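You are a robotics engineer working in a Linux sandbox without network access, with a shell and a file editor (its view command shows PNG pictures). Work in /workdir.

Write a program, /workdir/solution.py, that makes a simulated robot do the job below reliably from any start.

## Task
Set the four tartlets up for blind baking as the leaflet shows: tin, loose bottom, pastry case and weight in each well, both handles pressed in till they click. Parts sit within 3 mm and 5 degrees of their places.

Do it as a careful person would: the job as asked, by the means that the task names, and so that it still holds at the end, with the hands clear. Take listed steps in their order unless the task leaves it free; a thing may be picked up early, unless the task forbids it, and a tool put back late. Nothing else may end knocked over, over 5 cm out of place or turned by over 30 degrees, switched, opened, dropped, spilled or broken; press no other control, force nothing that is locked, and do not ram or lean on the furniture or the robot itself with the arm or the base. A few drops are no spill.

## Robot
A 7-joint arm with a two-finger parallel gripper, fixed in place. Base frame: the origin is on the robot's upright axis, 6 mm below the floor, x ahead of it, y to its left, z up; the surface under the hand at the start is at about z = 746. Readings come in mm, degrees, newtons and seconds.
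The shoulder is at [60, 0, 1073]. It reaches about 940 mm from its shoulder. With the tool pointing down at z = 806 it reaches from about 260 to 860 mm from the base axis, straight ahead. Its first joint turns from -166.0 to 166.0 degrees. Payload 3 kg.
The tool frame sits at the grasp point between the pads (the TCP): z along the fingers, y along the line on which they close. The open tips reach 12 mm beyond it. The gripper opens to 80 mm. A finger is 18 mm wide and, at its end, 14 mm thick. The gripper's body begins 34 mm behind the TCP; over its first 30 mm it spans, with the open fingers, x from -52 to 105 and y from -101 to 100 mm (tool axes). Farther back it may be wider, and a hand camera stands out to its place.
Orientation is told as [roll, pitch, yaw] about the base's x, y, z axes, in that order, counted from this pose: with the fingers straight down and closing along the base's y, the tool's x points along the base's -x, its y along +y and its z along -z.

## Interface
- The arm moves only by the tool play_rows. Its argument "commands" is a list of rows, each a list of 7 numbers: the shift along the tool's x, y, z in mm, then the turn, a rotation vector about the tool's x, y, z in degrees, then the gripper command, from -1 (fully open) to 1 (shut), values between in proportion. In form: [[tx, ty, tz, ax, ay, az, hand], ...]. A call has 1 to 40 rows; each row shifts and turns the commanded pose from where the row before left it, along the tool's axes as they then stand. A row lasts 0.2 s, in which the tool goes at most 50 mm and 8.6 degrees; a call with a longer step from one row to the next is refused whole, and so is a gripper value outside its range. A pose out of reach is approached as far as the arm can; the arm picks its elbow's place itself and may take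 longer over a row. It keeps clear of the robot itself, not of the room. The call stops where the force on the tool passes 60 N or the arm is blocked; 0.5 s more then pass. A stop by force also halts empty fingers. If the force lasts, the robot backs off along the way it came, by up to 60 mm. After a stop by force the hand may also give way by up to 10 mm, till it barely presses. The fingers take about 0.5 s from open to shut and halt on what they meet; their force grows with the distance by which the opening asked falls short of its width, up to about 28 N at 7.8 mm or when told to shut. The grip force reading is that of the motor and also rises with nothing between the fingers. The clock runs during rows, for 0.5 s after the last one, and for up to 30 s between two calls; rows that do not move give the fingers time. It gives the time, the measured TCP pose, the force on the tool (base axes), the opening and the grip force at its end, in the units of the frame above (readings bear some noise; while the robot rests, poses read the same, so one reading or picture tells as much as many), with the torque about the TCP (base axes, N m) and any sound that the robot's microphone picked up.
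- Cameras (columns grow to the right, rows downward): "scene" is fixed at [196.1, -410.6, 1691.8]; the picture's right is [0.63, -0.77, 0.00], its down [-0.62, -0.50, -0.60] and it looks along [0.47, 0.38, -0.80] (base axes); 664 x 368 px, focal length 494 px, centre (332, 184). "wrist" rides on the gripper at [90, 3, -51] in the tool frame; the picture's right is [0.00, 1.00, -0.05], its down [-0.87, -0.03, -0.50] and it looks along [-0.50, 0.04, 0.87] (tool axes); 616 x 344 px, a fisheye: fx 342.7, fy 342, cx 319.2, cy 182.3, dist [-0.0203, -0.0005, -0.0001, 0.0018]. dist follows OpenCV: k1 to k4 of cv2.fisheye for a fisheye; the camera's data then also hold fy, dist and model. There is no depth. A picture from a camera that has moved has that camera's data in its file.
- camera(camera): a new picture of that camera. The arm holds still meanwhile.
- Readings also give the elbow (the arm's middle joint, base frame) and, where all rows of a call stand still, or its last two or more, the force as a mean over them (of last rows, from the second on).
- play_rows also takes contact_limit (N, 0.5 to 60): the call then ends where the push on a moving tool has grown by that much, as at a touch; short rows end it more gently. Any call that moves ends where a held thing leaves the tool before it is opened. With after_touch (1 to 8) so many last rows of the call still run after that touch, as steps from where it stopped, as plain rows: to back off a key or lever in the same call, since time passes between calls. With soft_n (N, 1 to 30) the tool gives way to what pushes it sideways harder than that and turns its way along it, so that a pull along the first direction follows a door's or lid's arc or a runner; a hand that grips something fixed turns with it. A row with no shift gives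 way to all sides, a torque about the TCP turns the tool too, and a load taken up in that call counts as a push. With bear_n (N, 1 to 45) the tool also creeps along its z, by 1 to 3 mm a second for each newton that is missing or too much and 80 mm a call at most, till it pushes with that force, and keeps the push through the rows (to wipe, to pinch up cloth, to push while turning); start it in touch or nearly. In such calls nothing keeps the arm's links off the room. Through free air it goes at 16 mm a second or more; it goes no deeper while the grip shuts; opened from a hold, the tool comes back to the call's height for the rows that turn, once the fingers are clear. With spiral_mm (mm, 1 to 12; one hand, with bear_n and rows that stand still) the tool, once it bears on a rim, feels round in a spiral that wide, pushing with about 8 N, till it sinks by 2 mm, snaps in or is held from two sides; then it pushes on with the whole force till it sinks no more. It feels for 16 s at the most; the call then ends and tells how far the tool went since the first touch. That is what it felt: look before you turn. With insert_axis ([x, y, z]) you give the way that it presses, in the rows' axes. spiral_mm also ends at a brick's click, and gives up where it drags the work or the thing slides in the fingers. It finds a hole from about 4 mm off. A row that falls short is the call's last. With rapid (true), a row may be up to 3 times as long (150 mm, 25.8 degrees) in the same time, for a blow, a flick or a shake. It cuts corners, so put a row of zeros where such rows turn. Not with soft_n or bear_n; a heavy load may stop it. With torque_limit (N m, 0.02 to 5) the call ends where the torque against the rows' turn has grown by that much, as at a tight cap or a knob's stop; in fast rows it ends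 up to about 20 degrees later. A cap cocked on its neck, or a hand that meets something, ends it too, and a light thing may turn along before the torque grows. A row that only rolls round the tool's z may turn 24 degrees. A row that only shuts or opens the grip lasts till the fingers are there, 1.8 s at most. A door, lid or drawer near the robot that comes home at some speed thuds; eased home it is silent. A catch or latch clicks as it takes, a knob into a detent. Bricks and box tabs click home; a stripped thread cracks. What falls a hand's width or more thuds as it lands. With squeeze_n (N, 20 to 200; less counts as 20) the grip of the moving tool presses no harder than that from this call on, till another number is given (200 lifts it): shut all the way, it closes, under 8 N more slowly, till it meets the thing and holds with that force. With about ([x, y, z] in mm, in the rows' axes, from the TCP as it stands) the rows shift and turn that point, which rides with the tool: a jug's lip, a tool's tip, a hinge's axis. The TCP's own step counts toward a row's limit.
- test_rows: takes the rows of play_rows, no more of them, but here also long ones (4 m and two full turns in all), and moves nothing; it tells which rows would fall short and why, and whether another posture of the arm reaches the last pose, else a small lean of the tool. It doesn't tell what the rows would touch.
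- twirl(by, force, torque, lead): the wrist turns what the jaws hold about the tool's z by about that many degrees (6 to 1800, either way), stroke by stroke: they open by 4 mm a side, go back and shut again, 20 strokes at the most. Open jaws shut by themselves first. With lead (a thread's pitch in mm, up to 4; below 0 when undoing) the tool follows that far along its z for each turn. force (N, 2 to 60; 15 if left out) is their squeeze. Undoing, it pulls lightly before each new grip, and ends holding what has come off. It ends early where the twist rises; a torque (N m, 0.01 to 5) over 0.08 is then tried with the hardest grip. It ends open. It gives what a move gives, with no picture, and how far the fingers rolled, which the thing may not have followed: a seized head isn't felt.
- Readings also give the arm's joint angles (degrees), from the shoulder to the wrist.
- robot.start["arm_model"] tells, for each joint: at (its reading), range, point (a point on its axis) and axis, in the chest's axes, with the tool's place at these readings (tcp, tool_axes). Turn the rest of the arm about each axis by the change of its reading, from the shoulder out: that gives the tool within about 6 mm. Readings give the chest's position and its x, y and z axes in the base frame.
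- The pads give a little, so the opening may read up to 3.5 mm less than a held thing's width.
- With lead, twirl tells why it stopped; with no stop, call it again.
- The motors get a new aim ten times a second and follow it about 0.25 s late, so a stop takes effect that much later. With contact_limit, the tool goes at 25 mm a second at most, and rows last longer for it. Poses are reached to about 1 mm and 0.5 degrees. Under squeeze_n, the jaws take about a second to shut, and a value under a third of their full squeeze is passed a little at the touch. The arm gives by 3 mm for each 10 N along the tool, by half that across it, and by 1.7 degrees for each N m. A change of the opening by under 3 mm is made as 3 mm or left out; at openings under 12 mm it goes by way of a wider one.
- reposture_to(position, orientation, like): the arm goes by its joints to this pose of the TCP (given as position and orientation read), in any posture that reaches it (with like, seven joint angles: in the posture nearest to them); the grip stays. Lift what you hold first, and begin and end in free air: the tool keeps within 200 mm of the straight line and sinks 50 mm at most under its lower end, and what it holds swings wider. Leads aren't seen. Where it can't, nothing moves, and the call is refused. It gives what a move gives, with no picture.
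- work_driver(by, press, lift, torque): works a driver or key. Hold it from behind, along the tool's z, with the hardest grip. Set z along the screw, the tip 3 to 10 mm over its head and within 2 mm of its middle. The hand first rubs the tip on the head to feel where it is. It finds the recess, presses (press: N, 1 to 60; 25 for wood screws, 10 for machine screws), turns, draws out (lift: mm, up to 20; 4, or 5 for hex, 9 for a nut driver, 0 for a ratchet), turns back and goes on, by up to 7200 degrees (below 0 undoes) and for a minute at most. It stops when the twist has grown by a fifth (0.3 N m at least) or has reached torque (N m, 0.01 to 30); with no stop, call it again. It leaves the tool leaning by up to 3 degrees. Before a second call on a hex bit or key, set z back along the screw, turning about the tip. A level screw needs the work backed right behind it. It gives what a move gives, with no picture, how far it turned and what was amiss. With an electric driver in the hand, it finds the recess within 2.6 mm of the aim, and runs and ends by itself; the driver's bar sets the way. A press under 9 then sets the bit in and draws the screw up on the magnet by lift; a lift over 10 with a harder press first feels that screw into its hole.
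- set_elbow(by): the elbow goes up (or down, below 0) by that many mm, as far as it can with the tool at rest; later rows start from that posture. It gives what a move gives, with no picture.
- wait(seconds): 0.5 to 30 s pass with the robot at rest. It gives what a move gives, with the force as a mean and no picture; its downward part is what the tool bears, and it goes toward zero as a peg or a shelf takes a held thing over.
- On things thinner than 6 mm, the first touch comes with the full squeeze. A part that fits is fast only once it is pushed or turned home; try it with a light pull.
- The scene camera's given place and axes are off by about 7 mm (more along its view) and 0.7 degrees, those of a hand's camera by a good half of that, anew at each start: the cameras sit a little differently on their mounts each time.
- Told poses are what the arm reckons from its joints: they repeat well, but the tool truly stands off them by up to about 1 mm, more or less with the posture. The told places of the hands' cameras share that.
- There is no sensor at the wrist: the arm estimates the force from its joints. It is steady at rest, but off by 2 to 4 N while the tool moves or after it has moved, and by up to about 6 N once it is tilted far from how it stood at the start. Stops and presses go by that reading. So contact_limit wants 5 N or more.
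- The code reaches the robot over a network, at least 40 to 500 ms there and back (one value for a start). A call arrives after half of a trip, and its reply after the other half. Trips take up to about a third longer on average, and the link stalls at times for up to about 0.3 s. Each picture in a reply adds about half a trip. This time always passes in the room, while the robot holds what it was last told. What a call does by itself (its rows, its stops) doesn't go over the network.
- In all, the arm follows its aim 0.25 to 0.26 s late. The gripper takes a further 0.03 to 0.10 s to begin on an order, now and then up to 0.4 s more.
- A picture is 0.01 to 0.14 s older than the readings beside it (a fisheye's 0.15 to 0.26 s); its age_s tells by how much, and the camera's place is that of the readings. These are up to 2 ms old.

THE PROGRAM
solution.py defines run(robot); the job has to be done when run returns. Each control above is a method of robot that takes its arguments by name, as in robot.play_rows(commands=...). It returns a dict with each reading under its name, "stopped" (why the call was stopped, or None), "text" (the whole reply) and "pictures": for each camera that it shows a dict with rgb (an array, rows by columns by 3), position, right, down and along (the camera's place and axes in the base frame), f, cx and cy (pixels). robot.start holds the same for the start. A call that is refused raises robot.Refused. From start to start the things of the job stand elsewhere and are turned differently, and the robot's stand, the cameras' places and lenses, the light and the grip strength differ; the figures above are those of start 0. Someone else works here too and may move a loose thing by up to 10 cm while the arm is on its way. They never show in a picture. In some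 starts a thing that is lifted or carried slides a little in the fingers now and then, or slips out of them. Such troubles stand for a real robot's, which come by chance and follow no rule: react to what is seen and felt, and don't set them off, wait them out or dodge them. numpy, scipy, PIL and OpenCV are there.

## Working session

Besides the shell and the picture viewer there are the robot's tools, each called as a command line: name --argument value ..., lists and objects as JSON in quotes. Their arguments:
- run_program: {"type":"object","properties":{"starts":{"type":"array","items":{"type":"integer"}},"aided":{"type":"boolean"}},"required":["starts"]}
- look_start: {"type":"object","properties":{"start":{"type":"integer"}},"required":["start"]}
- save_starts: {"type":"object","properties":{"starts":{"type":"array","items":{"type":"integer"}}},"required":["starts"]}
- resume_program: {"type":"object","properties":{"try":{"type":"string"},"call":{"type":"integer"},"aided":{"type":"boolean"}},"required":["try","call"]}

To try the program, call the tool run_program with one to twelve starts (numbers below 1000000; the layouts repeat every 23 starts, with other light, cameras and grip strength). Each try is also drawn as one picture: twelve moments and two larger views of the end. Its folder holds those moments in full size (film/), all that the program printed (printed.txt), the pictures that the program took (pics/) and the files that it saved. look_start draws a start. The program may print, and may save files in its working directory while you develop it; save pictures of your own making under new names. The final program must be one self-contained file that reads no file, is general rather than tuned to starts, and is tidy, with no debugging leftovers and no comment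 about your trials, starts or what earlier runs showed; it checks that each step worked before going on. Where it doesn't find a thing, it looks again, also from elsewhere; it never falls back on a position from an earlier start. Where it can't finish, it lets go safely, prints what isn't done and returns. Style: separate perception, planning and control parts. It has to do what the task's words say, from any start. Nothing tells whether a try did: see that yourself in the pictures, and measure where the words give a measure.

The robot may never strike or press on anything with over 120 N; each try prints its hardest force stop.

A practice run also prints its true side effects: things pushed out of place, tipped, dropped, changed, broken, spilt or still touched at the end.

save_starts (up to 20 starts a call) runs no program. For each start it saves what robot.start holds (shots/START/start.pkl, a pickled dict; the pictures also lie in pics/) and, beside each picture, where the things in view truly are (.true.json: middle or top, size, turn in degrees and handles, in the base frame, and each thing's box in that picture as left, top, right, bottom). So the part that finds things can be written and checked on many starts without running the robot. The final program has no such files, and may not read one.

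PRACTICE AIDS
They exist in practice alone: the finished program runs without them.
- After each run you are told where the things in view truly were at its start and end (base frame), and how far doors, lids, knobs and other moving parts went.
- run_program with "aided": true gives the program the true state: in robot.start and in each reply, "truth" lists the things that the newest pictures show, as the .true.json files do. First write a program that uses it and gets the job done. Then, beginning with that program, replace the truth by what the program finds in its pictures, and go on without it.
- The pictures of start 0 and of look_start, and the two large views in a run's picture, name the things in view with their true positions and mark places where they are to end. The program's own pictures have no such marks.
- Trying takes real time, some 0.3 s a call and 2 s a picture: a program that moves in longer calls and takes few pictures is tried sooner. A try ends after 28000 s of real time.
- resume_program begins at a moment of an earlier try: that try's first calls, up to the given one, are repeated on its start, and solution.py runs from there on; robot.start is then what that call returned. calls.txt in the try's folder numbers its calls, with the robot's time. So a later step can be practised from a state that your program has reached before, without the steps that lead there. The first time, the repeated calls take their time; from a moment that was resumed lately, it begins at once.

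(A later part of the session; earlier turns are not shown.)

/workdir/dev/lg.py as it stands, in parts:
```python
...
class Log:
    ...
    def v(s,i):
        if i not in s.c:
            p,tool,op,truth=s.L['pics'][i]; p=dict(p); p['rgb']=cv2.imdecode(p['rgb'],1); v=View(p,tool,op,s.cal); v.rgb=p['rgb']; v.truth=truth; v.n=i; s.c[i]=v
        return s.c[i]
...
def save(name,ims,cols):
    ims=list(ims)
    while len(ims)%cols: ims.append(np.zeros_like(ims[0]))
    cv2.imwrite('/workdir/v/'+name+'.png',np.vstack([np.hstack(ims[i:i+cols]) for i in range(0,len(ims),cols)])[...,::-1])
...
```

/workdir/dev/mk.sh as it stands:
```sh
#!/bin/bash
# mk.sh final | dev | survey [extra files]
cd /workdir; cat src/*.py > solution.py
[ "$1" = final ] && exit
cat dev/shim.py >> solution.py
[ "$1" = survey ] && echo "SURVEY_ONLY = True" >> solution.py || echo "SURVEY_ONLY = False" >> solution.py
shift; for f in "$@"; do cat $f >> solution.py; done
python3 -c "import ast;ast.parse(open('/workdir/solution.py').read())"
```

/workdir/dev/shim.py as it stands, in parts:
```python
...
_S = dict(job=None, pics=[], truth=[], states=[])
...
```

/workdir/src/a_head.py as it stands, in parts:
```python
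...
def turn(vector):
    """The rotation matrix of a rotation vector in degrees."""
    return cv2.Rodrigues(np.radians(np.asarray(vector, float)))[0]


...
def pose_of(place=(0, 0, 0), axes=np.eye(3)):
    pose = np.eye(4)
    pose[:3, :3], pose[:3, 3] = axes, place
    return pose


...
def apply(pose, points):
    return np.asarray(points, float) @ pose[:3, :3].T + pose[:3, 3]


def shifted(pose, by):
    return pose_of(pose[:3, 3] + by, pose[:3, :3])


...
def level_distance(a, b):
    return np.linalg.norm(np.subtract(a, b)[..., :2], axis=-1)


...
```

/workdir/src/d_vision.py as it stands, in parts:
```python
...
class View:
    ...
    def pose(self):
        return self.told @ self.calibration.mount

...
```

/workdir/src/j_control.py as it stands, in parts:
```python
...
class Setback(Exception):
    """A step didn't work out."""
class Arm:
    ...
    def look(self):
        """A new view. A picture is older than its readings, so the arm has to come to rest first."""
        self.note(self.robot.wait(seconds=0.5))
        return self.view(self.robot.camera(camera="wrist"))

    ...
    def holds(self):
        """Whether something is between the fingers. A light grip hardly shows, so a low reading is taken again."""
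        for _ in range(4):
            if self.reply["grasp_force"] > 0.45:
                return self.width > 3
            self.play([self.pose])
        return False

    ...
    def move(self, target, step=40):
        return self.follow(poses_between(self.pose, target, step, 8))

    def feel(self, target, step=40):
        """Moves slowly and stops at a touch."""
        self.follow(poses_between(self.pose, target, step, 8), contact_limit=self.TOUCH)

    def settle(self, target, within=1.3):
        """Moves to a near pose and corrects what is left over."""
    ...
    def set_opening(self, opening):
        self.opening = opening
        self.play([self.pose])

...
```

```bash
cd /workdir && cat src/i_plan.py; cat dev/shim.py; cat dev/lg.py
```

```text
class Grip(NamedTuple):
    """A way to hold a part: the tool's pose in the part's frame, and the part's width there."""
    pose: np.ndarray
    width: float
    cost: float


class Plan(NamedTuple):
    """How to take a part: the grip, the hand's opening and the tool's pose. The cost includes putting it down."""
    cost: float
    grip: Grip
    opening: float
    pick: np.ndarray


@functools.cache
def grips_for(kind, final):
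    """The ways to hold a part, the best first. For its final move a handle is held by a leg, to be stood up."""
    def grip(point, axes, depth, cost):
        """The pads meet the part at a point, so deep beyond the TCP."""
        pose = pose_of(point - depth * axes[:, 2], axes)
        x, y, z = apply(inverse(pose), kind.shape.cloud).T
        return Grip(pose, 2 * np.abs(y[(np.abs(x) < 8) & (np.abs(y) < 40) & (z < 12)]).max(), cost)

    if kind.family == "handle":
        flat = np.array([Z, -X, -Y]).T
        grips = [grip([leg, 0, 27], turn(tilt * X) @ flat, 7.5, abs(tilt - 25) / 5 + 3 * (not final))
                 for leg in LEG_SPACING for tilt in (20, 25)]
        if not final:
            grips += [grip([leg, 0, 25], turn(tilt * X) @ flat @ turn(spin * Z), 7.5, 4)
                      for leg in LEG_SPACING for tilt in (0, 20, 35, -20, -35, -50) for spin in (0, 180)]
            grips += [grip([slide, 0, 49], turn(pitch * Z) @ flat @ turn(spin * Z), 6, (abs(slide) + abs(pitch)) / 10)
                      for slide in (0, -15, 15) for pitch in (0, -20, 20, -40, 40) for spin in (-90, 90)]
    else:
        height, depth = {"tin": (18.2, 4), "bottom": (0.75, 8), "case": (19.7, 6.5), "weight": (30, 2)}[kind.family]
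        pitches = range(-50, 51, 10) if final else [*range(-90, 91, 10), -155, -130, 130, 155]
        skews, rolls = {0: 0}, (0,) if final else (0, -10, 10)
        if kind.period and kind.family == "weight":
            skews = dict.fromkeys(range(0, 90, 15), 0)
        elif kind.period and not final:
            skews = {0: 0, 45: 4, -10: 3, 10: 3, -22: 7, 22: 7, -35: 6, 35: 6}
        grips = [grip(height * Z, turn(skew * Z) @ turn(roll * X) @ turn(pitch * Y) @ FINGERS_DOWN, depth,
                      cost + abs(pitch / 10) ** 1.3 + abs(roll) / 2)
                 for pitch in pitches for roll in rolls for skew, cost in skews.items()]
    return sorted(grips, key=lambda grip: grip.cost)


def release_opening(width):
    return width + (5 if width > 30 else 9)


class Planner:
    """Chooses grips, places to put things down and places to look from. Goals are given as (pose, cost)."""

    HOVER = 45.0

    def __init__(self, room):
        self.room = room

    @staticmethod
    def above(tool, height):
        """The tool drawn back upwards, square to the line on which the fingers close."""
        return shifted(tool, height * unit(Z - tool[2, 1] * tool[:3, 1]))

    def posture_cost(self, tool):
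        """How awkward a pose is for the arm, whatever stands round it."""
        lean = angle_between(tool[:3, 2], -Z)
        return BLOCKED if lean > 75 else (lean / 50) ** 2 + 4 * tool[2, 1] ** 2 + self.room.arm_model.posture(tool)[1] / 2

    def stance_cost(self, tool, opening, limit=BLOCKED):
        """The cost of coming down to a pose."""
        cost = 0.0
        for height, share in ((0, 1), (12, 0.3), (self.HOVER, 0.3)):
            if cost < limit:
                step = self.room.cost(self.above(tool, height), opening)
                cost += step if step >= BLOCKED else share * step
        return cost

    def least_rise(self, tool, openings, rises, room):
        """The first of some heights over a pose at which the fingers have room to open and close, or None."""
        boxes = np.vstack([finger_boxes(opening) for opening in openings])
        return next((rise for rise in rises if min(self.room.tip_room(self.above(tool, rise), boxes)) > room), None)

    def picks(self, part, grip, start, failed, limit):
        """The ways to take a part with a grip, as (cost, opening, the tool's pose). Failed poses are avoided."""
        for lowest in (part.pose @ symmetry @ grip.pose for symmetry in part.kind.turns(15)):
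            base = grip.cost + gap_between(start, lowest)[1] / 400 + self.posture_cost(lowest)
            base += 8 * sum(max(gap_between(lowest, pose)) < 12 for pose in failed)
            for spare, cost in ((15, base), (8, base + 1.5), (4.5, base + 5)):
                opening = min(80.0, grip.width + spare)
                rise = self.least_rise(lowest, (opening, grip.width), (0, 1, 2.5, 4), 0.6) if cost < limit else None
                if rise is not None:
                    tool = self.above(lowest, rise)
                    cost += 1.5 * rise + self.stance_cost(tool, opening, limit - cost)
                    if cost < limit:
                        limit = min(limit, cost + 1)
                        yield cost, opening, tool

    def places(self, kind, grip, goals, limit=BLOCKED):
        """The ways to let a part go as low over a goal as the fingers have room, as (cost, goal, the tool's pose)."""
        opening, drops = release_opening(grip.width), np.arange(1.0, 30 if kind.family == "bottom" else 9, 1.5)
        for goal, cost in sorted(goals, key=lambda goal: goal[1]):
            lowest = goal @ grip.pose
            cost += self.posture_cost(lowest) if cost < limit else 0
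            if cost < limit and (drop := self.least_rise(lowest, (opening, grip.width - 3), drops, 1.2)):
                tool = self.above(lowest, drop)
                cost += self.stance_cost(tool, opening, limit - cost)
                if cost < limit:
                    limit = min(limit, cost + 1)
                    yield cost, goal, tool

    def plan(self, part, goals, final, start, failed=()):
        """The cheapest way to bring a part to one of the goals, or None. A later grip has to be clearly better."""
        best, limit, least_goal = None, BLOCKED, min((cost for _, cost in goals), default=BLOCKED)
        for grip in grips_for(part.kind, final):
            if grip.cost + least_goal + 2 > limit:
                break
            picks = list(self.picks(part, grip, start, failed, limit - least_goal - 2))
            places = self.places(part.kind, grip, goals, limit - min((pick[0] for pick in picks), default=BLOCKED))
            for (place_cost, _, place), (pick_cost, opening, pick) in itertools.product(places, picks):
                cost = pick_cost + place_cost + gap_between(pick, place)[1] / 200
                if cost < limit:
                    best, limit = Plan(cost, grip, opening, pick), cost
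        return best

    def parking_goals(self, kind, pedestals):
        """Where to put a part so that it is easily taken again: on one of the pedestals, or on a free patch of board."""
        def crowding(point):
            return -min(level_distance(self.room.low, point).min(), 70) + level_distance(point, tray.pose[:3, 3]) / 12

        tray = self.room.tray
        if kind.family == "bottom":
            return [(pose_of(top, turn(spin * Z)), 0) for top in pedestals for spin in range(0, 360, 30)]
        point = min(apply(tray.board, [(-137, y, 0) for y in range(-280, 281, 20)]), key=crowding)
        if kind.family == "handle":
            ways = [(turn(spin * Z) @ turn((90 + tilt) * X), tilt / 4) for spin in range(0, 360, 30) for tilt in (0, 25)]
        else:
            spins = [turn(spin * Z) for spin in range(0, 360, 45)]
            tilts = [0 * X] + [tilt * spin @ X for spin in spins for tilt in (15, 30, 45, 90)]
            ways = [(spin @ turn(tilt), np.linalg.norm(tilt) / 4) for spin in spins for tilt in tilts]
        return [(tray.resting_pose(kind.shape, tray.board[:3, :3] @ axes, point), cost) for axes, cost in ways]

    def viewpoint(self, camera, target, offset, start, opening, twists):
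        """A pose at which the camera sees a target from about an offset (in the board's axes); or None."""
        axes, options = self.room.tray.board[:3, :3], []
        inward = unit((self.room.arm_model.shoulder - target) * [1, 1, 0])
        for twist, back, up in itertools.product(twists, (0, -60, 50, 100, 180, 260), (0, 80, 200)):
            tool = aimed(camera, target + axes @ offset + back * inward + up * Z, target, heading(axes[:, 0]) + twist)
            cost = (abs(back) + up) / 40 + gap_between(start, tool)[1] / 100 + self.posture_cost(tool)
            options.append((cost + self.room.cost(tool, opening, ample=30), tool))
        cost, tool = min(options, key=lambda option: option[0])
        return tool if cost < 40 else None


def aimed(camera, eye, target, twist=0):
    """The tool's pose that puts the camera (its pose in the tool's frame) at eye, with a target clear of the fingers."""
    axes = turn(twist * Z) @ FINGERS_DOWN
    axes = turn(swing(axes @ camera[:3, :3] @ [0, -0.08, 1], np.subtract(target, eye))) @ axes
    return pose_of(eye - axes @ camera[:3, 3], axes)


# ---------------- DEV SHIM ----------------
import pickle, time, contextlib, traceback, sys
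np.set_printoptions(precision=1, suppress=True, linewidth=200)
_S = dict(job=None, pics=[], truth=[], states=[])
def _loc(p):
    j = _S['job']; return (inverse(j.bench.tray.board) @ p) if j and j.bench.tray else p
def _tool(p):
    p = _loc(p); l, t = lean_and_twist(p); return f"{p[:3,3]} lean {np.linalg.norm(l):.0f} tw {t:.0f}"
def _th(t):
    if t is None: return 'None'
    p = _loc(t.pose); return f"<{t.kind.name} {apply(p,t.kind.shape.middle)} tilt {angle_between(p[:3,2],Z):.1f} yaw {heading(p[:3,0]):.1f} s{t.support:.2f}>"
def _tr(t):
    if t is None: return ''
    c = [x for x in _S['truth'] if t.kind.family == ('bottom' if 'bottom' in x['name'] else x['name'].split()[-1])]
    if not c: return ''
    x = min(c, key=lambda x: np.linalg.norm(t.middle - x['centre']))
    return f"ERR {t.middle - x['centre']} tilt {x['tilt']} dyaw {wrapped(heading(t.pose[:3,0]) - x['yaw'], t.kind.period or .01):.0f}"
def _wrap(cls, name, after=None, before=None):
    f = getattr(cls, name)
    def g(self, *a, **k):
        if before: before(self, *a, **k)
        r = f(self, *a, **k)
        if after: after(self, r, *a, **k)
        return r
    setattr(cls, name, g)
def _state(tag):
    b = _S['job'].bench
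    if b.tray: _S['states'].append(dict(tag=tag, npic=len(_S['pics']), tray=(b.tray.pose, b.tray.forms), board=b.tray.board, grey=b.finder and b.finder.grey, mount=b.arm.calibration.mount.copy(), zoom=b.arm.calibration.zoom, clutter=b.clutter, ped=b.pedestals, parts=[(p.kind.name, p.pose, p.support) for p in b.parts], pose=b.arm.pose, camera=b.arm.camera))
def _view(self, v, reply):
    v.n = len(_S['pics']); _S['truth'] = reply.get('truth', [])
    p = dict(reply['pictures']['wrist']); p['rgb'] = cv2.imencode('.png', np.asarray(p['rgb']))[1]
    _S['pics'].append((p, v.tool, v.opening, _S['truth'])); print('    pic', v.n)
def _follow(self, r, poses, **k):
    x = self.reply; d = gap_between(self.pose, poses[-1]); h = x['text'].partition('heard')[2].split('\n')[0]
    _S['truth'] = x.get('truth', _S['truth'])
    print(f"    t{x['t']:.0f} n{len(poses)} {_tool(self.pose)} e{d[0]:.1f}/{d[1]:.1f} F{x['wrist_force']} w{x['grip_width']} g{x['grasp_force']}", 'feel' if k else '', ('q' + str(np.int32(x['joint angles']).tolist()).replace(' ', '') + ' el%.0f' % np.linalg.norm(_S['job'].bench.arm_model.posture(self.pose)[0][0][1] - x['elbow'])) if len(poses) > 4 and not k else '', ('STOP ' + x['stopped'][11:60]) if x['stopped'] else '', 'HEARD' + h if h else '')
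_wrap(Arm, 'view', _view); _wrap(Arm, 'play', _follow)
_wrap(Job, '__init__', lambda s, r, *a: _S.update(job=s))
def _sv(b, r):
    print('SURVEY', b.tray.pose[:3, 3], b.tray.support, b.arm.calibration.mount[:3, 3], b.arm.calibration.zoom, len(b.parts), len(b.clutter), 'cpu', time.process_time())
    for p in b.parts: print('  ', _th(p))
    _state('survey')
    if SURVEY_ONLY: raise Setback('survey only')
_wrap(Bench, 'survey', _sv)
_wrap(Job, 'plan', lambda s, r, p, *a: print(f"  plan {'direct' if r[1] else 'PARK'} cost {r[0].cost:.1f} w{r[0].grip.width:.1f} o{r[0].opening:.0f} pick {_tool(r[0].pick)}"), lambda s, p, *a: (print('PART', _th(p)), _state('plan ' + p.kind.name)))
_wrap(Finder, 'refit', lambda s, r, t, v, o: print('  refit', [x.n for x in v], _th(t), '->', _th(r), _tr(r or t), '' if r else s.looks(t, v) * 10))
_wrap(Finder, 'in_hand', lambda s, r, t, v, *a: print('  inhand', v.n, _th(r), ((inverse(v.tool) @ r.pose @ inverse(t.pose) @ v.tool)[:3, 3], turn_vector((inverse(v.tool) @ r.pose @ inverse(t.pose) @ v.tool)[:3, :3])) if r else s.looks(t, [v]) * 10, _tr(r or t)))
_wrap(Finder, 'find', lambda s, r, v, k, *a: (len(v) > 1 or r) and print('  FIND' if len(v) > 1 else '  STRANGER', [x.n for x in v][:9], [x.name for x in k][:3], [_th(t) + _tr(t) for t in r] if len(r) < 6 else len(r)))
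_wrap(Bench, 'track_tray', lambda s, r, v: print('  tray', r, _loc(s.tray.pose)[:2, 3], '%.1f' % heading(_loc(s.tray.pose)[:3, 0])))
_wrap(Bench, 'review', None, lambda s, p, *a: (print('REVIEW', apply(_loc(np.eye(4)), p), a), _state('review')))
_wrap(Job, 'tamp', None, lambda s, p, *a: (print('TAMP', _th(p)), _state('tamp')))
_wrap(Job, 'press_in', None, lambda s, p, *a: (print('PRESS', _th(p)), _state('press')))
_run = run
def run(robot):
    _S['start'] = {k: v for k, v in robot.start.items() if k != 'pictures'}
    with open('out.txt', 'w') as f, contextlib.redirect_stdout(f):
        try: _run(robot)
        except Exception: print('CRASH', traceback.format_exc())
        _state('end')
    pickle.dump({k: _S[k] for k in ('pics', 'states', 'start')}, open('log.pkl', 'wb'))
    L = open('out.txt').read().splitlines()
    print(len(_S['pics']), 'pics cpu %.0f' % time.process_time(), [l[18:60] for l in L if l.startswith('Trying')][:5], [l for l in L if l][-1][:200])
from ds import *
KN={k.name:k for k in KINDS}
class Log:
    def __init__(s,run):
        d=glob.glob(f'/workdir/runs/{run}')[0]; s.L=pickle.load(open(d+'/log.pkl','rb')); s.c={}; s.cal=Calibration(); q=s.L['states'][-1]; s.cal.mount=q['mount'].copy(); s.cal.zoom=q.get('zoom',0)
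        s.states=s.L['states']; s.start=s.L['start']; s.n=len(s.L['pics'])
        if s.states: s.tray=Tray(*s.states[0]['tray'],1)
    def v(s,i):
        if i not in s.c:
            p,tool,op,truth=s.L['pics'][i]; p=dict(p); p['rgb']=cv2.imdecode(p['rgb'],1); v=View(p,tool,op,s.cal); v.rgb=p['rgb']; v.truth=truth; v.n=i; s.c[i]=v
        return s.c[i]
    def parts(s,st): return [Thing(KN[n],p,q) for n,p,q in st['parts']]
    def at(s,i): return [st for st in s.states if st['npic']<=i][-1]
def save(name,ims,cols):
    ims=list(ims)
    while len(ims)%cols: ims.append(np.zeros_like(ims[0]))
    cv2.imwrite('/workdir/v/'+name+'.png',np.vstack([np.hstack(ims[i:i+cols]) for i in range(0,len(ims),cols)])[...,::-1])
def finder(L,st=None):
    F=Finder(L.tray,[L.v(i) for i in range(17,23)])
    if st: L.tray.pose=st['tray'][0]
    if L.states[0].get('grey') is not None: F.grey=L.states[0]['grey']
    return F
def th(L,t):
    if t is None: return 'None'
    p=inverse(L.tray.board)@t.pose; return f"<{t.kind.name} {apply(p,t.kind.shape.middle).round(1)} tilt {angle_between(p[:3,2],Z):.1f} yaw {heading(p[:3,0]):.1f} s{t.support:.2f}>"
class _A: pass
def bench_of(L,st,mount=None):
    a=_A(); a.pose=st['pose']; a.camera=st['camera']; a.opening=a.width=80; a.calibration=L.cal; a.clicks=0
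    b=Bench(a,ArmModel({k:(np.array(v) if k=='chest position' else v) for k,v in L.start.items()})); b.tray=L.tray; b.finder=finder(L,st); b.clutter=st['clutter']; b.pedestals=list(st['ped']); b.parts=L.parts(st)
    j=Job.__new__(Job); j.arm=a; j.bench=b; j.failed_picks=[]; j.parked=collections.Counter(); j.failures=collections.Counter()
    return j,b
def tl(b,p):
    p=inverse(b.tray.board)@p; l,t=lean_and_twist(p); return f"{p[:3,3].round(1)} lean {np.linalg.norm(l):.0f} tw {t:.0f}"
```

```bash
cd /workdir && ls runs/017_start146/ && grep -n "pic 4[4-9]$" runs/017_start146/out.txt && awk 'NR>=1' runs/017_start146/out.txt | sed -n '/pic 44$/,/pic 52$/p' | cut -c1-220; sed -n '183,200p' runs/017_start146/calls.txt | cut -c1-200
```

```text
calls.txt
film
film.png
log.pkl
out.txt
pics
printed.txt
solution.py
181:    pic 44
186:    pic 45
195:    pic 46
202:    pic 47
206:    pic 48
208:    pic 49
    pic 44
  refit [44] <square bottom [-39.2  38.6   3. ] tilt 0.0 yaw 89.9 s0.91> -> <square bottom [-39.8  40.1   3. ] tilt 0.0 yaw 92.2 s1.06> ERR [-0.1 -0.5  0.5] tilt 0 dyaw -0 
PART <square bottom [-15.9 348.3   6.2] tilt 0.0 yaw 22.7 s1.13>
  plan direct cost 5.5 w41.0 o56 pick [-15.8 348.3  14.2] lean 0 tw 113
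    t257 n11 [-16.3 348.   58.4] lean 1 tw 113 e1.0/0.6 F[-0.6, -1.8, 0.1] w55.7 g0.0  q[-6,49,29,91,-31,47,-68] el86  
    pic 45
  refit [45] <square bottom [-15.9 348.3   6.2] tilt 0.0 yaw 22.7 s1.13> -> <square bottom [-16.7 349.1   4.8] tilt 0.2 yaw 22.6 s1.03> ERR [ 0.6 -0.1 -0.7] tilt 0 dyaw 0 
    t260 n1 [-16.1 350.5  37.5] lean 0 tw 113 e1.6/0.2 F[-0.5, -1.7, 0.4] w55.7 g0.1 feel   
    t261 n1 [-16.7 347.8  38.5] lean 1 tw 112 e1.5/0.5 F[-0.2, -1.5, -1.0] w55.7 g0.1 feel   
    t262 n1 [-17.  349.2  37.1] lean 0 tw 112 e0.8/0.3 F[0.6, -1.1, -0.4] w55.7 g0.0 feel   
    t264 n1 [-17.  349.   12.7] lean 0 tw 113 e0.3/0.3 F[-0.2, -0.9, -1.7] w55.7 g0.1 feel   
    t265 n1 [-16.9 349.2  13. ] lean 0 tw 113 e0.3/0.1 F[-0.2, -1.0, -1.3] w39.7 g28.0    
    t266 n3 [-17.4 349.6  41.8] lean 0 tw 113 e0.7/0.1 F[-1.2, -0.7, -2.9] w39.7 g28.4    
    t270 n14 [ 39.7 -39.7  49.6] lean 0 tw 90 e1.9/0.2 F[0.4, -1.2, -0.7] w39.7 g28.3  q[-35,46,22,95,-24,42,-82] el68  
    pic 46
  inhand 46 <square bottom [ 39.5 -40.4  42. ] tilt 0.3 yaw 89.8 s1.05> (array([ 0.6, -0. , -0.6]), array([-0.3, -0. ,  0.3])) ERR [ 0.6 -0.8 -0.5] tilt 0 dyaw -1
  tray True [0.4 0.1] -0.2
    t273 n1 [ 39.  -38.3  48.3] lean 0 tw 90 e0.4/0.3 F[0.0, -2.2, -0.1] w39.7 g28.1 feel   
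    t275 n7 [ 39.  -38.1  33.6] lean 0 tw 90 e1.0/0.5 F[-0.4, 0.5, -1.4] w39.7 g28.2 feel   
    t276 n1 [ 39.  -38.1  33.7] lean 0 tw 90 e0.1/0.0 F[-0.3, 0.6, -1.5] w45.8 g0.1    
    t277 n2 [ 39.3 -38.5  79. ] lean 0 tw 90 e0.7/0.1 F[-0.6, 0.4, -3.9] w45.8 g0.1    
    pic 47
  refit [47] <square bottom [ 39.2 -39.1   3. ] tilt 0.0 yaw 89.8 s1.03> -> None ERR [  2.6  -0.4 -70.4] tilt 6 dyaw -1 [0.8 0.  3.6 0.5]
REVIEW [ 39.2 -39.1   3. ] ()
    t280 n2 [ 31.9 -33.3 126.6] lean 8 tw 87 e0.8/0.3 F[0.9, -0.4, -0.8] w45.8 g0.0    
    pic 48
    t285 n12 [ 38.9 -40.8 130.7] lean 4 tw -0 e0.7/0.2 F[0.2, -1.9, -1.3] w45.8 g0.1  q[-23,36,10,93,-8,54,-1] el24  
    pic 49
    t289 n8 [ 62.4 -33.5 124.4] lean 15 tw -52 e0.8/0.5 F[1.5, -0.7, -2.3] w45.8 g0.2  q[-13,48,0,71,-2,74,47] el0  
    pic 50
  tray True [0.1 0.1] 0.0
  refit [48, 50, 49] <square bottom [ 39.1 -38.9   3. ] tilt 0.0 yaw 90.0 s1.03> -> None ERR [ 66.5 -90.1   0.6] tilt 0 dyaw -2 [0.4 0.1 4.4 0.5]
    t295 n14 [ 56.9 -88.4 213.4] lean 14 tw 51 e1.3/0.3 F[-1.5, 0.9, -0.5] w45.8 g0.1  q[-28,44,15,68,-12,83,-55] el27  
    pic 51
    t299 n7 [ -5.1 -42.1 218.1] lean 4 tw -0 e1.0/0.3 F[0.2, 0.0, -1.3] w45.8 g0.0  q[-25,22,11,103,-6,58,-3] el19  HEARD: thud
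    pic 52
183 266.4 s play_rows
184 270.1 s play_rows
185 271.3 s wait
186 271.5 s camera
187 272.7 s play_rows
188 274.8 s play_rows
189 276.2 s play_rows
190 277.3 s play_rows
191 278.5 s wait
192 278.7 s camera
193 280.2 s play_rows
194 281.4 s wait
195 281.6 s camera
196 285.2 s play_rows
197 286.4 s wait
198 286.6 s camera
199 289.3 s play_rows
200 290.5 s wait
```

```bash
cd /workdir/dev && cat > t50.py <<'E'
from lg import *
L=Log('017_start146')
ims=[cv2.resize(L.v(i).rgb[120:344,170:470],None,fx=2,fy=2,interpolation=cv2.INTER_CUBIC) for i in (45,46,47,48)]
save('a',ims,2)
E
OMP_NUM_THREADS=1 python3 t50.py
```

```text
(no output)
```

View /workdir/v/a.png

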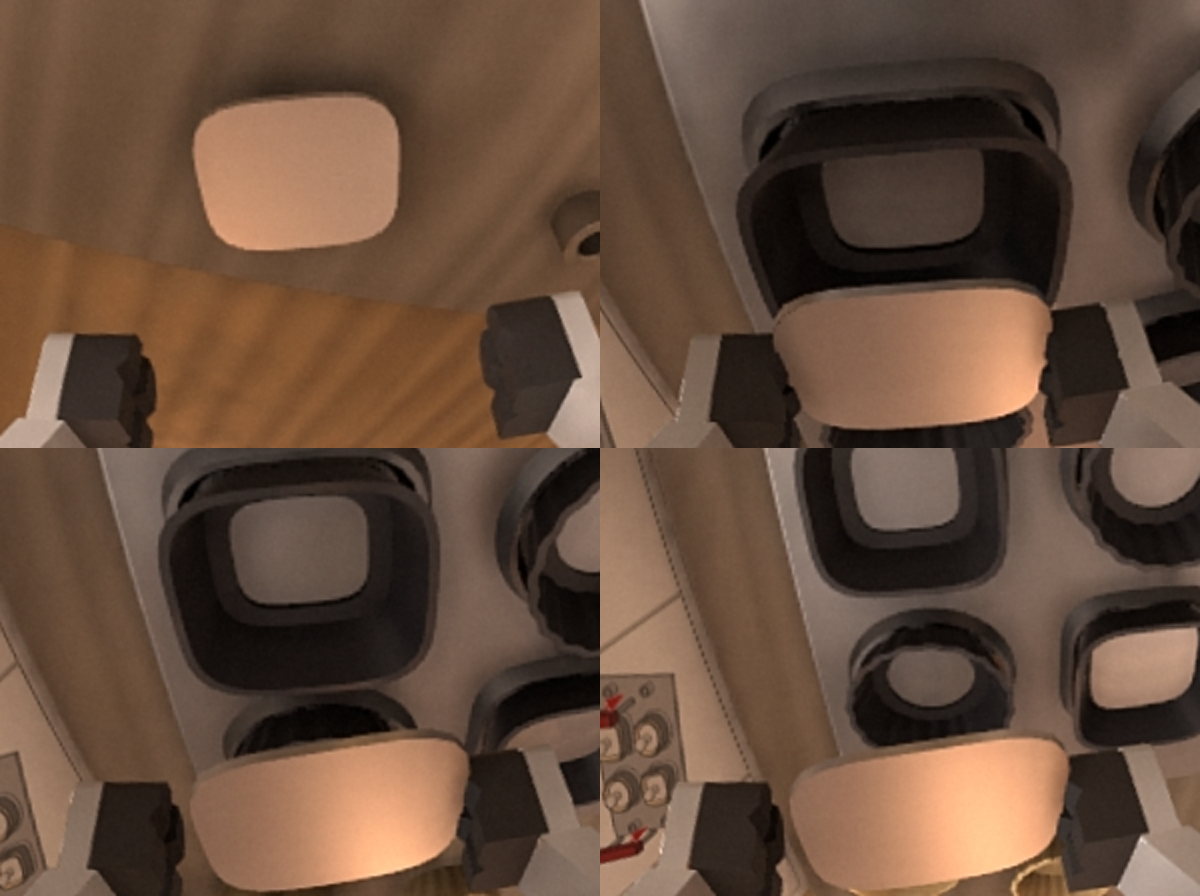

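```bash
cd /workdir && cat dev/resume.py | cut -c1-200; cat > dev/x6.py <<'E'
def experiment(job):
    arm,b=job.arm,job.bench
    def where(tag):
        arm.look(); c=[x for x in _S['truth'] if 'bottom' in x['name']]
        x=min(c,key=lambda x:level_distance(np.array(x['centre']),arm.pose[:3,3]))
        loc=apply(inverse(arm.pose),x['centre']); print('X',tag,loc,x['tilt'],arm.width); return loc[2]<20
    arm.opening=46; top=arm.pose; low=shifted(top,-45*Z)
    where('start')
    arm.move(shifted(low,10*Z)); arm.feel(low); where('down')
    for k in range(2):
        arm.set_opening(20); where('regrip'); arm.set_opening(46)
        if not where('reopen'): break
    else:
        arm.set_opening(70); where('wide')
    raise Setback('experiment over')
E
dev/mk.sh dev dev/_state.py dev/x6.py
```

```text
# resume.py RUN PIC [STATE_PIC]: writes dev/_state.py (state as of the last plan at or before picture PIC+1) and prints the call number of picture PIC
from lg import *
import base64,zlib
run,pic=sys.argv[1],int(sys.argv[2]); L=Log(run); st=L.at(pic+1)
calls=[int(l.split()[0]) for l in open(glob.glob(f'/workdir/runs/{run}')[0]+'/calls.txt') if 'camera' in l]
grey=st.get('grey'); grey=Finder(L.tray,[L.v(i) for i in range(17,23)]).grey if grey is None else grey
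blob=base64.b64encode(zlib.compress(pickle.dumps((st,{k:v for k,v in L.start.items() if k!='truth'},grey)))).decode()
open('_state.py','w').write(f'''
import base64,zlib
_ST,_START,_GREY=pickle.loads(zlib.decompress(base64.b64decode("{blob}")))
class _Proxy:
    def __init__(s,r):
        s.r=r; s.start={{**_START,**r.wait(seconds=0.5)}}; s.start['pictures']=r.camera(camera='wrist')['pictures']
    def __getattr__(s,k): return getattr(s.r,k)
def _restore(b):
    b.arm.calibration.mount=_ST['mount']; b.arm.calibration.zoom=_ST.get('zoom',0); b.tray=Tray(*_ST['tray'],1); b.clutter=_ST['clutter']; b.pedestals=_ST['ped']
    b.finder=Finder.__new__(Finder); b.finder.tray=b.tray; b.finder.grey=_GREY
    b.parts=[Thing([k for k in KINDS if k.name==n][0],p,q) for n,p,q in _ST['parts']]
    b.tray.board=_ST.get('board',b.tray.pose)
    if 'experiment' in globals(): experiment(_S['job'])
Bench.survey=_restore
_run2=run
def run(robot): _run2(_Proxy(robot))
''')
print('call',calls[pic-1-(len(calls)>=L.n)*0],'state',st['tag'],st['npic'])
```

resume_program --try "017_start146" --call 192 --aided true

```text
start 146: the program ran to its end; ended at 302 s after 22 calls; force stops 0; side effects: none; picture: runs/018_start146/film.png
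truly, at the start (base frame, mm): round tartlet tin middle [788.0, 107.0, 753.0], turned -51.0 degrees; round tin bottom middle [702.0, 137.0, 756.0], turned -104.0 degrees; round pastry case middle [689.0, 47.0, 754.0], turned -95.0 degrees; round pie weight middle [538.0, -434.0, 762.0], turned 8.0 degrees; square tartlet tin middle [722.0, -328.0, 753.0], turned 169.0 degrees; square tin bottom middle [712.0, 219.0, 756.0], turned 104.0 degrees; square pastry case middle [768.0, 19.0, 754.0], turned 125.0 degrees; square pie weight middle [597.0, -351.0, 762.0], turned -136.0 degrees; square tartlet tin middle [820.0, 251.0, 753.0], turned 174.0 degrees; square tin bottom middle [591.0, 60.0, 756.0], turned -102.0 degrees; square pastry case middle [652.0, -295.0, 754.0], turned -31.0 degrees; square pie weight middle [508.0, 35.0, 762.0], turned -69.0 degrees; round tartlet tin middle [730.0, -416.0, 753.0], turned -143.0 degrees; round tin bottom middle [609.0, 148.0, 756.0], turned -91.0 degrees; round pastry case middle [674.0, -508.0, 754.0], turned 68.0 degrees; round pie weight middle [416.0, -377.0, 750.0], turned -162.0 degrees
truly, at the end (base frame, mm): round tartlet tin middle [723.0, -96.0, 760.0], turned -105.0 degrees; round tin bottom middle [702.0, 137.0, 756.0], turned -104.0 degrees; round pastry case middle [689.0, 47.0, 754.0], turned -95.0 degrees; round pie weight middle [538.0, -434.0, 762.0], turned 8.0 degrees; square tartlet tin middle [711.0, -172.0, 760.0], turned 172.0 degrees; square tin bottom middle [716.0, -172.0, 758.0], turned 82.0 degrees; square pastry case middle [768.0, 19.0, 754.0], turned 125.0 degrees; square pie weight middle [597.0, -351.0, 762.0], turned -136.0 degrees; square tartlet tin middle [645.0, -84.0,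 760.0], turned -9.0 degrees; square tin bottom middle [645.0, -83.0, 753.0], turned -96.0 degrees; square pastry case middle [652.0, -295.0, 754.0], turned -31.0 degrees; square pie weight middle [508.0, 35.0, 762.0], turned -69.0 degrees; round tartlet tin middle [633.0, -161.0, 760.0], turned -152.0 degrees; round tin bottom middle [609.0, 148.0, 756.0], turned -91.0 degrees; round pastry case middle [674.0, -508.0, 754.0], turned 68.0 degrees; round pie weight middle [416.0, -377.0, 750.0], turned -162.0 degrees
7 pics cpu 1 [] Not done: round bottom not in place; round bottom not in place; round case not in place; round case not in place; round weight not in place; round weight not in place; square case not in place; square
```

```bash
cd /workdir && cut -c1-200 runs/018_start146/out.txt | head -40; cd dev; cat > t50.py <<'E'
from lg import *
L=Log('018_start146')
ims=[cv2.resize(L.v(i).rgb[140:344,170:470],None,fx=1.6,fy=1.6,interpolation=cv2.INTER_CUBIC) for i in range(1,7)]
save('a',ims,3)
E
OMP_NUM_THREADS=1 python3 t50.py
```

```text
    pic 0
    pic 1
X start [0.7 3.1 5.1] 5 45.8
    t283 n1 [ 39.3 -38.3  43.4] lean 0 tw 90 e0.5/0.0 F[1.4, -2.2, -1.5] w45.8 g0.0    
    t284 n1 [ 39.4 -38.4  33.7] lean 0 tw 90 e0.3/0.1 F[-0.2, -1.3, 0.3] w45.8 g0.1 feel   
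    pic 2
X down [0.7 2.6 6.2] 4 45.8
    t287 n1 [ 39.2 -38.4  33.6] lean 0 tw 90 e0.1/0.1 F[-0.3, -1.3, 0.4] w39.7 g28.1    
    pic 3
X regrip [0.4 0.6 6.2] 4 39.7
    t289 n1 [ 39.2 -38.4  33.7] lean 0 tw 90 e0.0/0.0 F[-0.4, -1.2, 0.3] w45.6 g0.1    
    pic 4
X reopen [0.7 2.6 6.1] 3 45.6
    t292 n1 [ 39.2 -38.4  33.7] lean 0 tw 90 e0.1/0.0 F[-0.2, -1.4, 0.3] w39.7 g27.9    
    pic 5
X regrip [0.4 0.6 6.2] 3 39.7
    t295 n1 [ 39.2 -38.4  33.7] lean 0 tw 90 e0.0/0.0 F[-0.2, -1.3, 0.3] w45.6 g0.0    
    pic 6
X reopen [-1.3 -4.1 26.2] 14 45.6
Stopped: experiment over.
    t299 n1 [ 39.4 -38.6  69.3] lean 0 tw 90 e0.8/0.0 F[-0.6, 0.3, 0.0] w45.6 g0.1 feel   
    t302 n12 [-90.1   0.5 228.5] lean 0 tw -0 e1.6/0.5 F[1.4, -1.2, -2.3] w45.6 g0.1  q[-28,5,16,126,-2,48,-1] el9  
Not done: round bottom not in place; round bottom not in place; round case not in place; round case not in place; round weight not in place; round weight not in place; square case not in place; square
```

View /workdir/v/a.png

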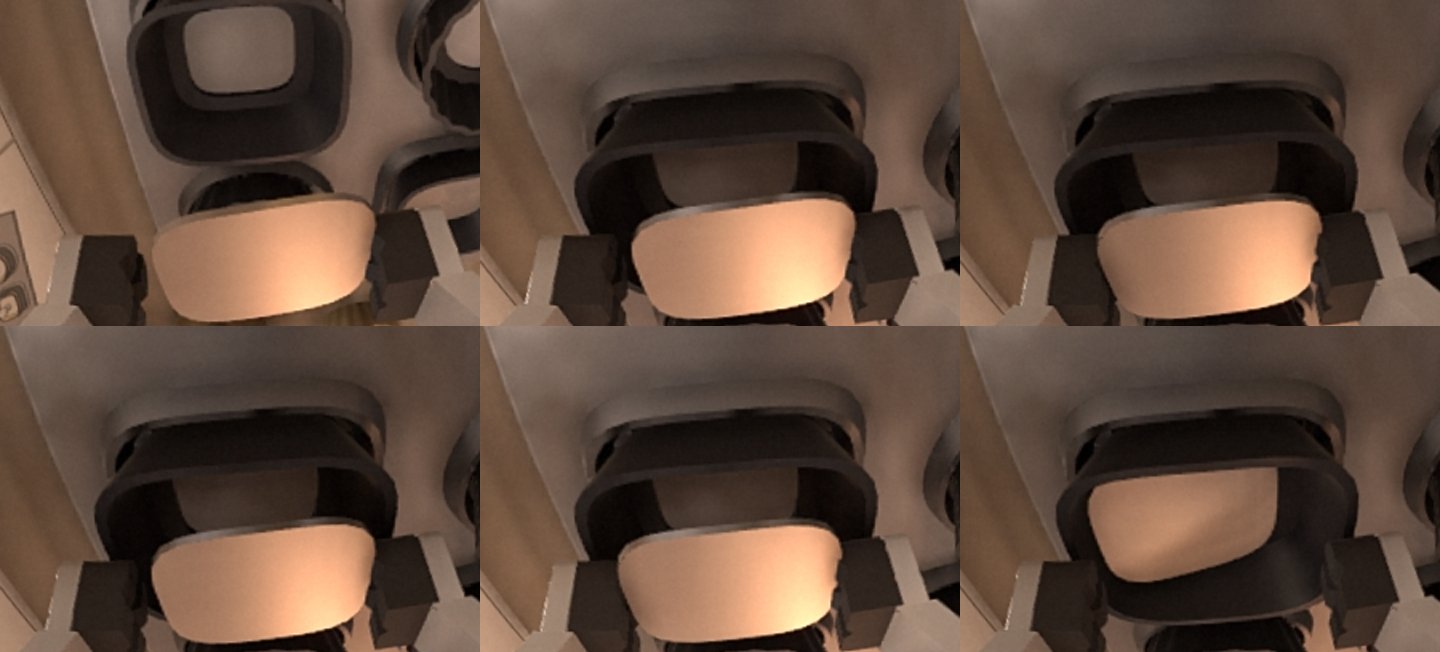

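```bash
cd /workdir && cat > dev/x6.py <<'E'
def experiment(job):
    arm,b=job.arm,job.bench
    def where():
        arm.look(); _S['pics'][-1]=_S['pics'][0]; c=[x for x in _S['truth'] if 'bottom' in x['name']]
        x=min(c,key=lambda x:level_distance(np.array(x['centre']),arm.pose[:3,3]))
        return np.array(x['centre']),x,apply(inverse(arm.pose),x['centre'])
    arm.set_opening(20)
    ped=max(b.pedestals,key=lambda p:p[1]); axes=turn(25*Z)@arm.pose[:3,:3]
    arm.move(pose_of(ped+80*Z,axes)); arm.settle(pose_of(ped+25*Z,axes),0.8); arm.feel(pose_of(ped+9*Z,axes)); arm.set_opening(46); print('X placed',*where()[::2],ped)
    arm.feel(pose_of(ped+4*Z,axes)); print('X pried',*where()[::2]); arm.feel(pose_of(ped+20*Z,axes)); c,x,l=where(); print('X lifted',c,l,x); z0=c[2]
    rng=np.random.default_rng(1)
    for d in np.arange(3.5,10.6,0.125):
        arm.opening=52
        arm.feel(pose_of([*(c[:2]+rng.normal(0,.4,2)),z0+d],turn(rng.normal(0,.7,3))@axes)); arm.set_opening(20)
        if not arm.holds(): print('X miss',d); arm.set_opening(52); c,x,l=where(); continue
        dd=arm.pose[2,3]-z0
        arm.feel(pose_of([*ped[:2],z0+d+5],axes)); arm.set_opening(46); c,x,l=where(); n=0; l0=l
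        while c[2]>z0+1.5 and n<6:
            arm.set_opening(20); arm.set_opening(46); c,x,l=where(); n+=1
        print('X d %.2f'%dd,n,l0,c-ped)
        if c[2]>z0+1.5: arm.feel(pose_of([*ped[:2],z0+d-3],axes)); c,x,l=where()
        if c[2]<z0-2: break
    raise Setback('experiment over')
E
dev/mk.sh dev dev/_state.py dev/x6.py
```

```text
(no output)
```

resume_program --try "017_start146" --call 192 --aided true

```text
start 146: the program ran to its end; ended at 317 s after 31 calls; force stops 0; side effects: none; picture: runs/019_start146/film.png
truly, at the start (base frame, mm): round tartlet tin middle [788.0, 107.0, 753.0], turned -51.0 degrees; round tin bottom middle [702.0, 137.0, 756.0], turned -104.0 degrees; round pastry case middle [689.0, 47.0, 754.0], turned -95.0 degrees; round pie weight middle [538.0, -434.0, 762.0], turned 8.0 degrees; square tartlet tin middle [722.0, -328.0, 753.0], turned 169.0 degrees; square tin bottom middle [712.0, 219.0, 756.0], turned 104.0 degrees; square pastry case middle [768.0, 19.0, 754.0], turned 125.0 degrees; square pie weight middle [597.0, -351.0, 762.0], turned -136.0 degrees; square tartlet tin middle [820.0, 251.0, 753.0], turned 174.0 degrees; square tin bottom middle [591.0, 60.0, 756.0], turned -102.0 degrees; square pastry case middle [652.0, -295.0, 754.0], turned -31.0 degrees; square pie weight middle [508.0, 35.0, 762.0], turned -69.0 degrees; round tartlet tin middle [730.0, -416.0, 753.0], turned -143.0 degrees; round tin bottom middle [609.0, 148.0, 756.0], turned -91.0 degrees; round pastry case middle [674.0, -508.0, 754.0], turned 68.0 degrees; round pie weight middle [416.0, -377.0, 750.0], turned -162.0 degrees
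truly, at the end (base frame, mm): round tartlet tin middle [723.0, -96.0, 760.0], turned -105.0 degrees; round tin bottom middle [702.0, 137.0, 756.0], turned -104.0 degrees; round pastry case middle [689.0, 47.0, 754.0], turned -95.0 degrees; round pie weight middle [538.0, -434.0, 762.0], turned 8.0 degrees; square tartlet tin middle [712.0, -172.0, 760.0], turned 172.0 degrees; square tin bottom middle [726.0, 191.0, 744.0], turned 111.0 degrees; square pastry case middle [768.0, 19.0, 754.0], turned 125.0 degrees; square pie weight middle [597.0, -351.0, 762.0], turned -136.0 degrees; square tartlet tin middle [645.0, -84.0, 760.0], turned -9.0 degrees; square tin bottom middle [645.0, -83.0, 753.0], turned -96.0 degrees; square pastry case middle [652.0, -295.0, 754.0], turned -31.0 degrees; square pie weight middle [508.0, 35.0, 762.0], turned -69.0 degrees; round tartlet tin middle [633.0, -161.0, 760.0], turned -152.0 degrees; round tin bottom middle [609.0, 148.0, 756.0], turned -91.0 degrees; round pastry case middle [674.0, -508.0, 754.0], turned 68.0 degrees; round pie weight middle [416.0, -377.0, 750.0], turned -162.0 degrees
7 pics cpu 1 [] Not done: round bottom not in place; round bottom not in place; round case not in place; round case not in place; round weight not in place; round weight not in place; square case not in place; square
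```

```bash
cd /workdir && cut -c1-250 runs/019_start146/out.txt | head -40
```

```text
    pic 0
    t282 n1 [ 39.1 -38.2  78.3] lean 0 tw 90 e0.5/0.0 F[-0.3, 0.9, -3.2] w39.7 g27.5    
    t284 n10 [-16.  347.7  83.5] lean 0 tw 115 e2.1/0.4 F[0.7, -1.1, -2.0] w39.5 g28.2  q[-7,46,31,92,-30,48,-71] el87  
    t287 n2 [-16.4 348.6  30.9] lean 0 tw 115 e0.8/0.2 F[1.0, 0.0, -0.8] w39.5 g27.9 feel   
    t288 n1 [-15.4 348.3  15.1] lean 1 tw 115 e0.8/0.5 F[1.1, -0.3, -0.1] w39.5 g27.5 feel   
    t290 n1 [-15.5 348.3  15.1] lean 1 tw 115 e0.1/0.0 F[1.0, -0.4, -0.3] w45.4 g0.0    
    pic 1
X placed [711. 217. 760.] [0.1 2.9 5.6] [713.3 217.9 756. ]
    t292 n1 [-16.7 348.7   9.2] lean 0 tw 114 e1.0/0.5 F[1.2, -2.1, -1.0] w45.4 g0.1 feel   
    pic 2
X pried [709. 217. 758.] [0.4 3.8 1.9]
    t295 n1 [-15.3 348.2  25.7] lean 0 tw 115 e0.5/0.2 F[-2.1, 0.1, -1.0] w45.4 g0.2 feel   
    pic 3
X lifted [711. 217. 769.] [-0.   2.9  6.8] {'name': 'square tin bottom', 'centre': [711.0, 217.0, 769.0], 'size': [41.0, 41.0, 2.0], 'yaw': 107.0, 'tilt': 1, 'foot_top_z': [768.0, 770.0]}
    t298 n1 [-17.4 347.3  22.2] lean 2 tw 115 e0.6/0.4 F[1.4, -1.0, -0.2] w51.5 g0.1 feel   
    t299 n1 [-17.5 347.3  22.1] lean 2 tw 115 e0.2/0.0 F[1.4, -0.8, 0.1] w39.7 g28.0    
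    t300 n1 [-16.4 348.9  27.4] lean 1 tw 115 e0.9/0.2 F[0.0, -1.4, -0.8] w39.7 g27.7 feel   
    t301 n1 [-15.9 348.   27.3] lean 1 tw 115 e1.0/0.1 F[0.1, -1.5, -0.4] w45.6 g0.1    
    pic 4
    t304 n1 [-15.9 348.   27.3] lean 1 tw 115 e0.0/0.0 F[0.2, -1.5, -0.2] w39.7 g28.0    
    t306 n1 [-15.9 348.   27.3] lean 1 tw 115 e0.0/0.0 F[0.1, -1.6, -0.5] w45.6 g0.0    
    pic 5
    t308 n1 [-15.9 348.   27.3] lean 1 tw 115 e0.0/0.0 F[0.2, -1.5, -0.3] w39.7 g27.4    
    t310 n1 [-15.9 348.   27.3] lean 1 tw 115 e0.0/0.0 F[0.1, -1.5, -0.4] w45.8 g0.2    
    pic 6
X d 3.60 2 [ 0.2 -1.8  4.8] [ 12.7 -26.9 -12. ]
Stopped: experiment over.
    t313 n1 [-16.2 348.5  62.1] lean 1 tw 115 e0.6/0.1 F[2.1, 1.5, -2.4] w45.8 g0.1 feel   
    t317 n16 [-89.6   0.1 231.5] lean 0 tw -0 e1.6/0.3 F[-1.0, 0.6, 0.3] w45.8 g0.1  q[-27,5,15,125,-2,49,-2] el8  
Not done: round bottom not in place; round bottom not in place; round case not in place; round case not in place; round weight not in place; round weight not in place; square case not in place; square case not in place; square weight not in place; sq
```

```bash
cd /workdir && cat > dev/x6.py <<'E'
def experiment(job):
    arm,b=job.arm,job.bench
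    def where():
        arm.look(); _S['pics'][-1]=_S['pics'][0]; c=[x for x in _S['truth'] if 'bottom' in x['name']]
        x=min(c,key=lambda x:level_distance(np.array(x['centre']),arm.pose[:3,3]))
        return np.array(x['centre']),x,apply(inverse(arm.pose),x['centre'])
    arm.set_opening(20)
    ped=max(b.pedestals,key=lambda p:p[1]); ped=np.array([712,219,756.]); axes=turn(25*Z)@arm.pose[:3,:3]; z0=756.3
    arm.move(pose_of(ped+80*Z,axes)); arm.settle(pose_of(ped+25*Z,axes),0.8); arm.feel(pose_of(ped+11*Z,axes))
    for k in range(6):
        arm.set_opening(80); c,x,l=where(); print('X wide',k,c,l)
        if c[2]<z0+1.5: break
        arm.set_opening(20)
    rng=np.random.default_rng(1)
    for d in np.arange(3.5,10.6,0.125):
        arm.opening=52
        arm.feel(pose_of([*(c[:2]+rng.normal(0,.4,2)),z0+d],turn(rng.normal(0,.7,3))@axes)); arm.set_opening(20)
        if not arm.holds(): print('X miss',d); arm.set_opening(52); c,x,l=where(); continue
        dd=arm.pose[2,3]-z0; w=arm.width
        arm.feel(pose_of([*ped[:2],z0+d+5],axes)); arm.set_opening(46); c,x,l=where(); n=0; l0=l
        while c[2]>z0+1.5 and n<6:
            arm.set_opening(20); arm.set_opening(46); c,x,l=where(); n+=1
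        print('X d %.2f'%dd,w,n,l0,c-ped)
        if abs(c[2]-z0)>2: break
    raise Setback('experiment over')
E
dev/mk.sh dev dev/_state.py dev/x6.py
```

```text
(no output)
```

resume_program --try "017_start146" --call 192 --aided true

```text
start 146: the program ran to its end; ended at 353 s after 66 calls; force stops 0; side effects: none; picture: runs/020_start146/film.png
truly, at the start (base frame, mm): round tartlet tin middle [788.0, 107.0, 753.0], turned -51.0 degrees; round tin bottom middle [702.0, 137.0, 756.0], turned -104.0 degrees; round pastry case middle [689.0, 47.0, 754.0], turned -95.0 degrees; round pie weight middle [538.0, -434.0, 762.0], turned 8.0 degrees; square tartlet tin middle [722.0, -328.0, 753.0], turned 169.0 degrees; square tin bottom middle [712.0, 219.0, 756.0], turned 104.0 degrees; square pastry case middle [768.0, 19.0, 754.0], turned 125.0 degrees; square pie weight middle [597.0, -351.0, 762.0], turned -136.0 degrees; square tartlet tin middle [820.0, 251.0, 753.0], turned 174.0 degrees; square tin bottom middle [591.0, 60.0, 756.0], turned -102.0 degrees; square pastry case middle [652.0, -295.0, 754.0], turned -31.0 degrees; square pie weight middle [508.0, 35.0, 762.0], turned -69.0 degrees; round tartlet tin middle [730.0, -416.0, 753.0], turned -143.0 degrees; round tin bottom middle [609.0, 148.0, 756.0], turned -91.0 degrees; round pastry case middle [674.0, -508.0, 754.0], turned 68.0 degrees; round pie weight middle [416.0, -377.0, 750.0], turned -162.0 degrees
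truly, at the end (base frame, mm): round tartlet tin middle [718.0, -96.0, 760.0], turned -104.0 degrees; round tin bottom middle [698.0, 137.0, 756.0], turned -104.0 degrees; round pastry case middle [684.0, 46.0, 754.0], turned -94.0 degrees; round pie weight middle [537.0, -436.0, 762.0], turned 9.0 degrees; square tartlet tin middle [708.0, -173.0, 760.0], turned 173.0 degrees; square tin bottom middle [721.0, 212.0, 753.0], turned 115.0 degrees; square pastry case middle [763.0, 19.0, 754.0], turned 126.0 degrees; square pie weight middle [595.0, -353.0, 762.0], turned -136.0 degrees; square tartlet tin middle [641.0, -85.0, 760.0], turned -8.0 degrees; square tin bottom middle [640.0, -84.0, 753.0], turned -96.0 degrees; square pastry case middle [650.0, -296.0, 754.0], turned -31.0 degrees; square pie weight middle [504.0, 33.0, 762.0], turned -68.0 degrees; round tartlet tin middle [630.0, -163.0, 760.0], turned -151.0 degrees; round tin bottom middle [604.0, 147.0, 756.0], turned -91.0 degrees; round pastry case middle [674.0, -509.0, 754.0], turned 68.0 degrees; round pie weight middle [416.0, -377.0, 750.0], turned -162.0 degrees
13 pics cpu 1 [] Not done: round bottom not in place; round bottom not in place; round case not in place; round case not in place; round weight not in place; round weight not in place; square case not in place; square
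```

```bash
cd /workdir && grep '^X' runs/020_start146/out.txt | cut -c1-100
```

```text
X wide 0 [693. 213. 761.] [ 0.1 19.8  6. ]
X wide 1 [693. 213. 761.] [ 0.1 19.8  6. ]
X wide 2 [693. 213. 761.] [ 0.1 19.8  5.9]
X wide 3 [693. 213. 760.] [ 0.1 19.8  6.9]
X wide 4 [693. 213. 760.] [ 0.1 19.8  6.8]
X wide 5 [693. 213. 760.] [ 0.1 19.8  6.8]
X d 6.00 39.7 1 [0.4 2.4 6.3] [0. 0. 0.]
X d 3.90 39.7 0 [0.1 0.6 7.5] [-1. -1.  1.]
X d 4.10 39.8 0 [1.1 0.4 9.3] [ 0. -1.  0.]
X d 3.70 39.8 0 [-0.8 -0.3  9.1] [0. 1. 0.]
X d 4.00 39.8 0 [ 9.3 -6.6 12.2] [ 9. -7. -3.]
```

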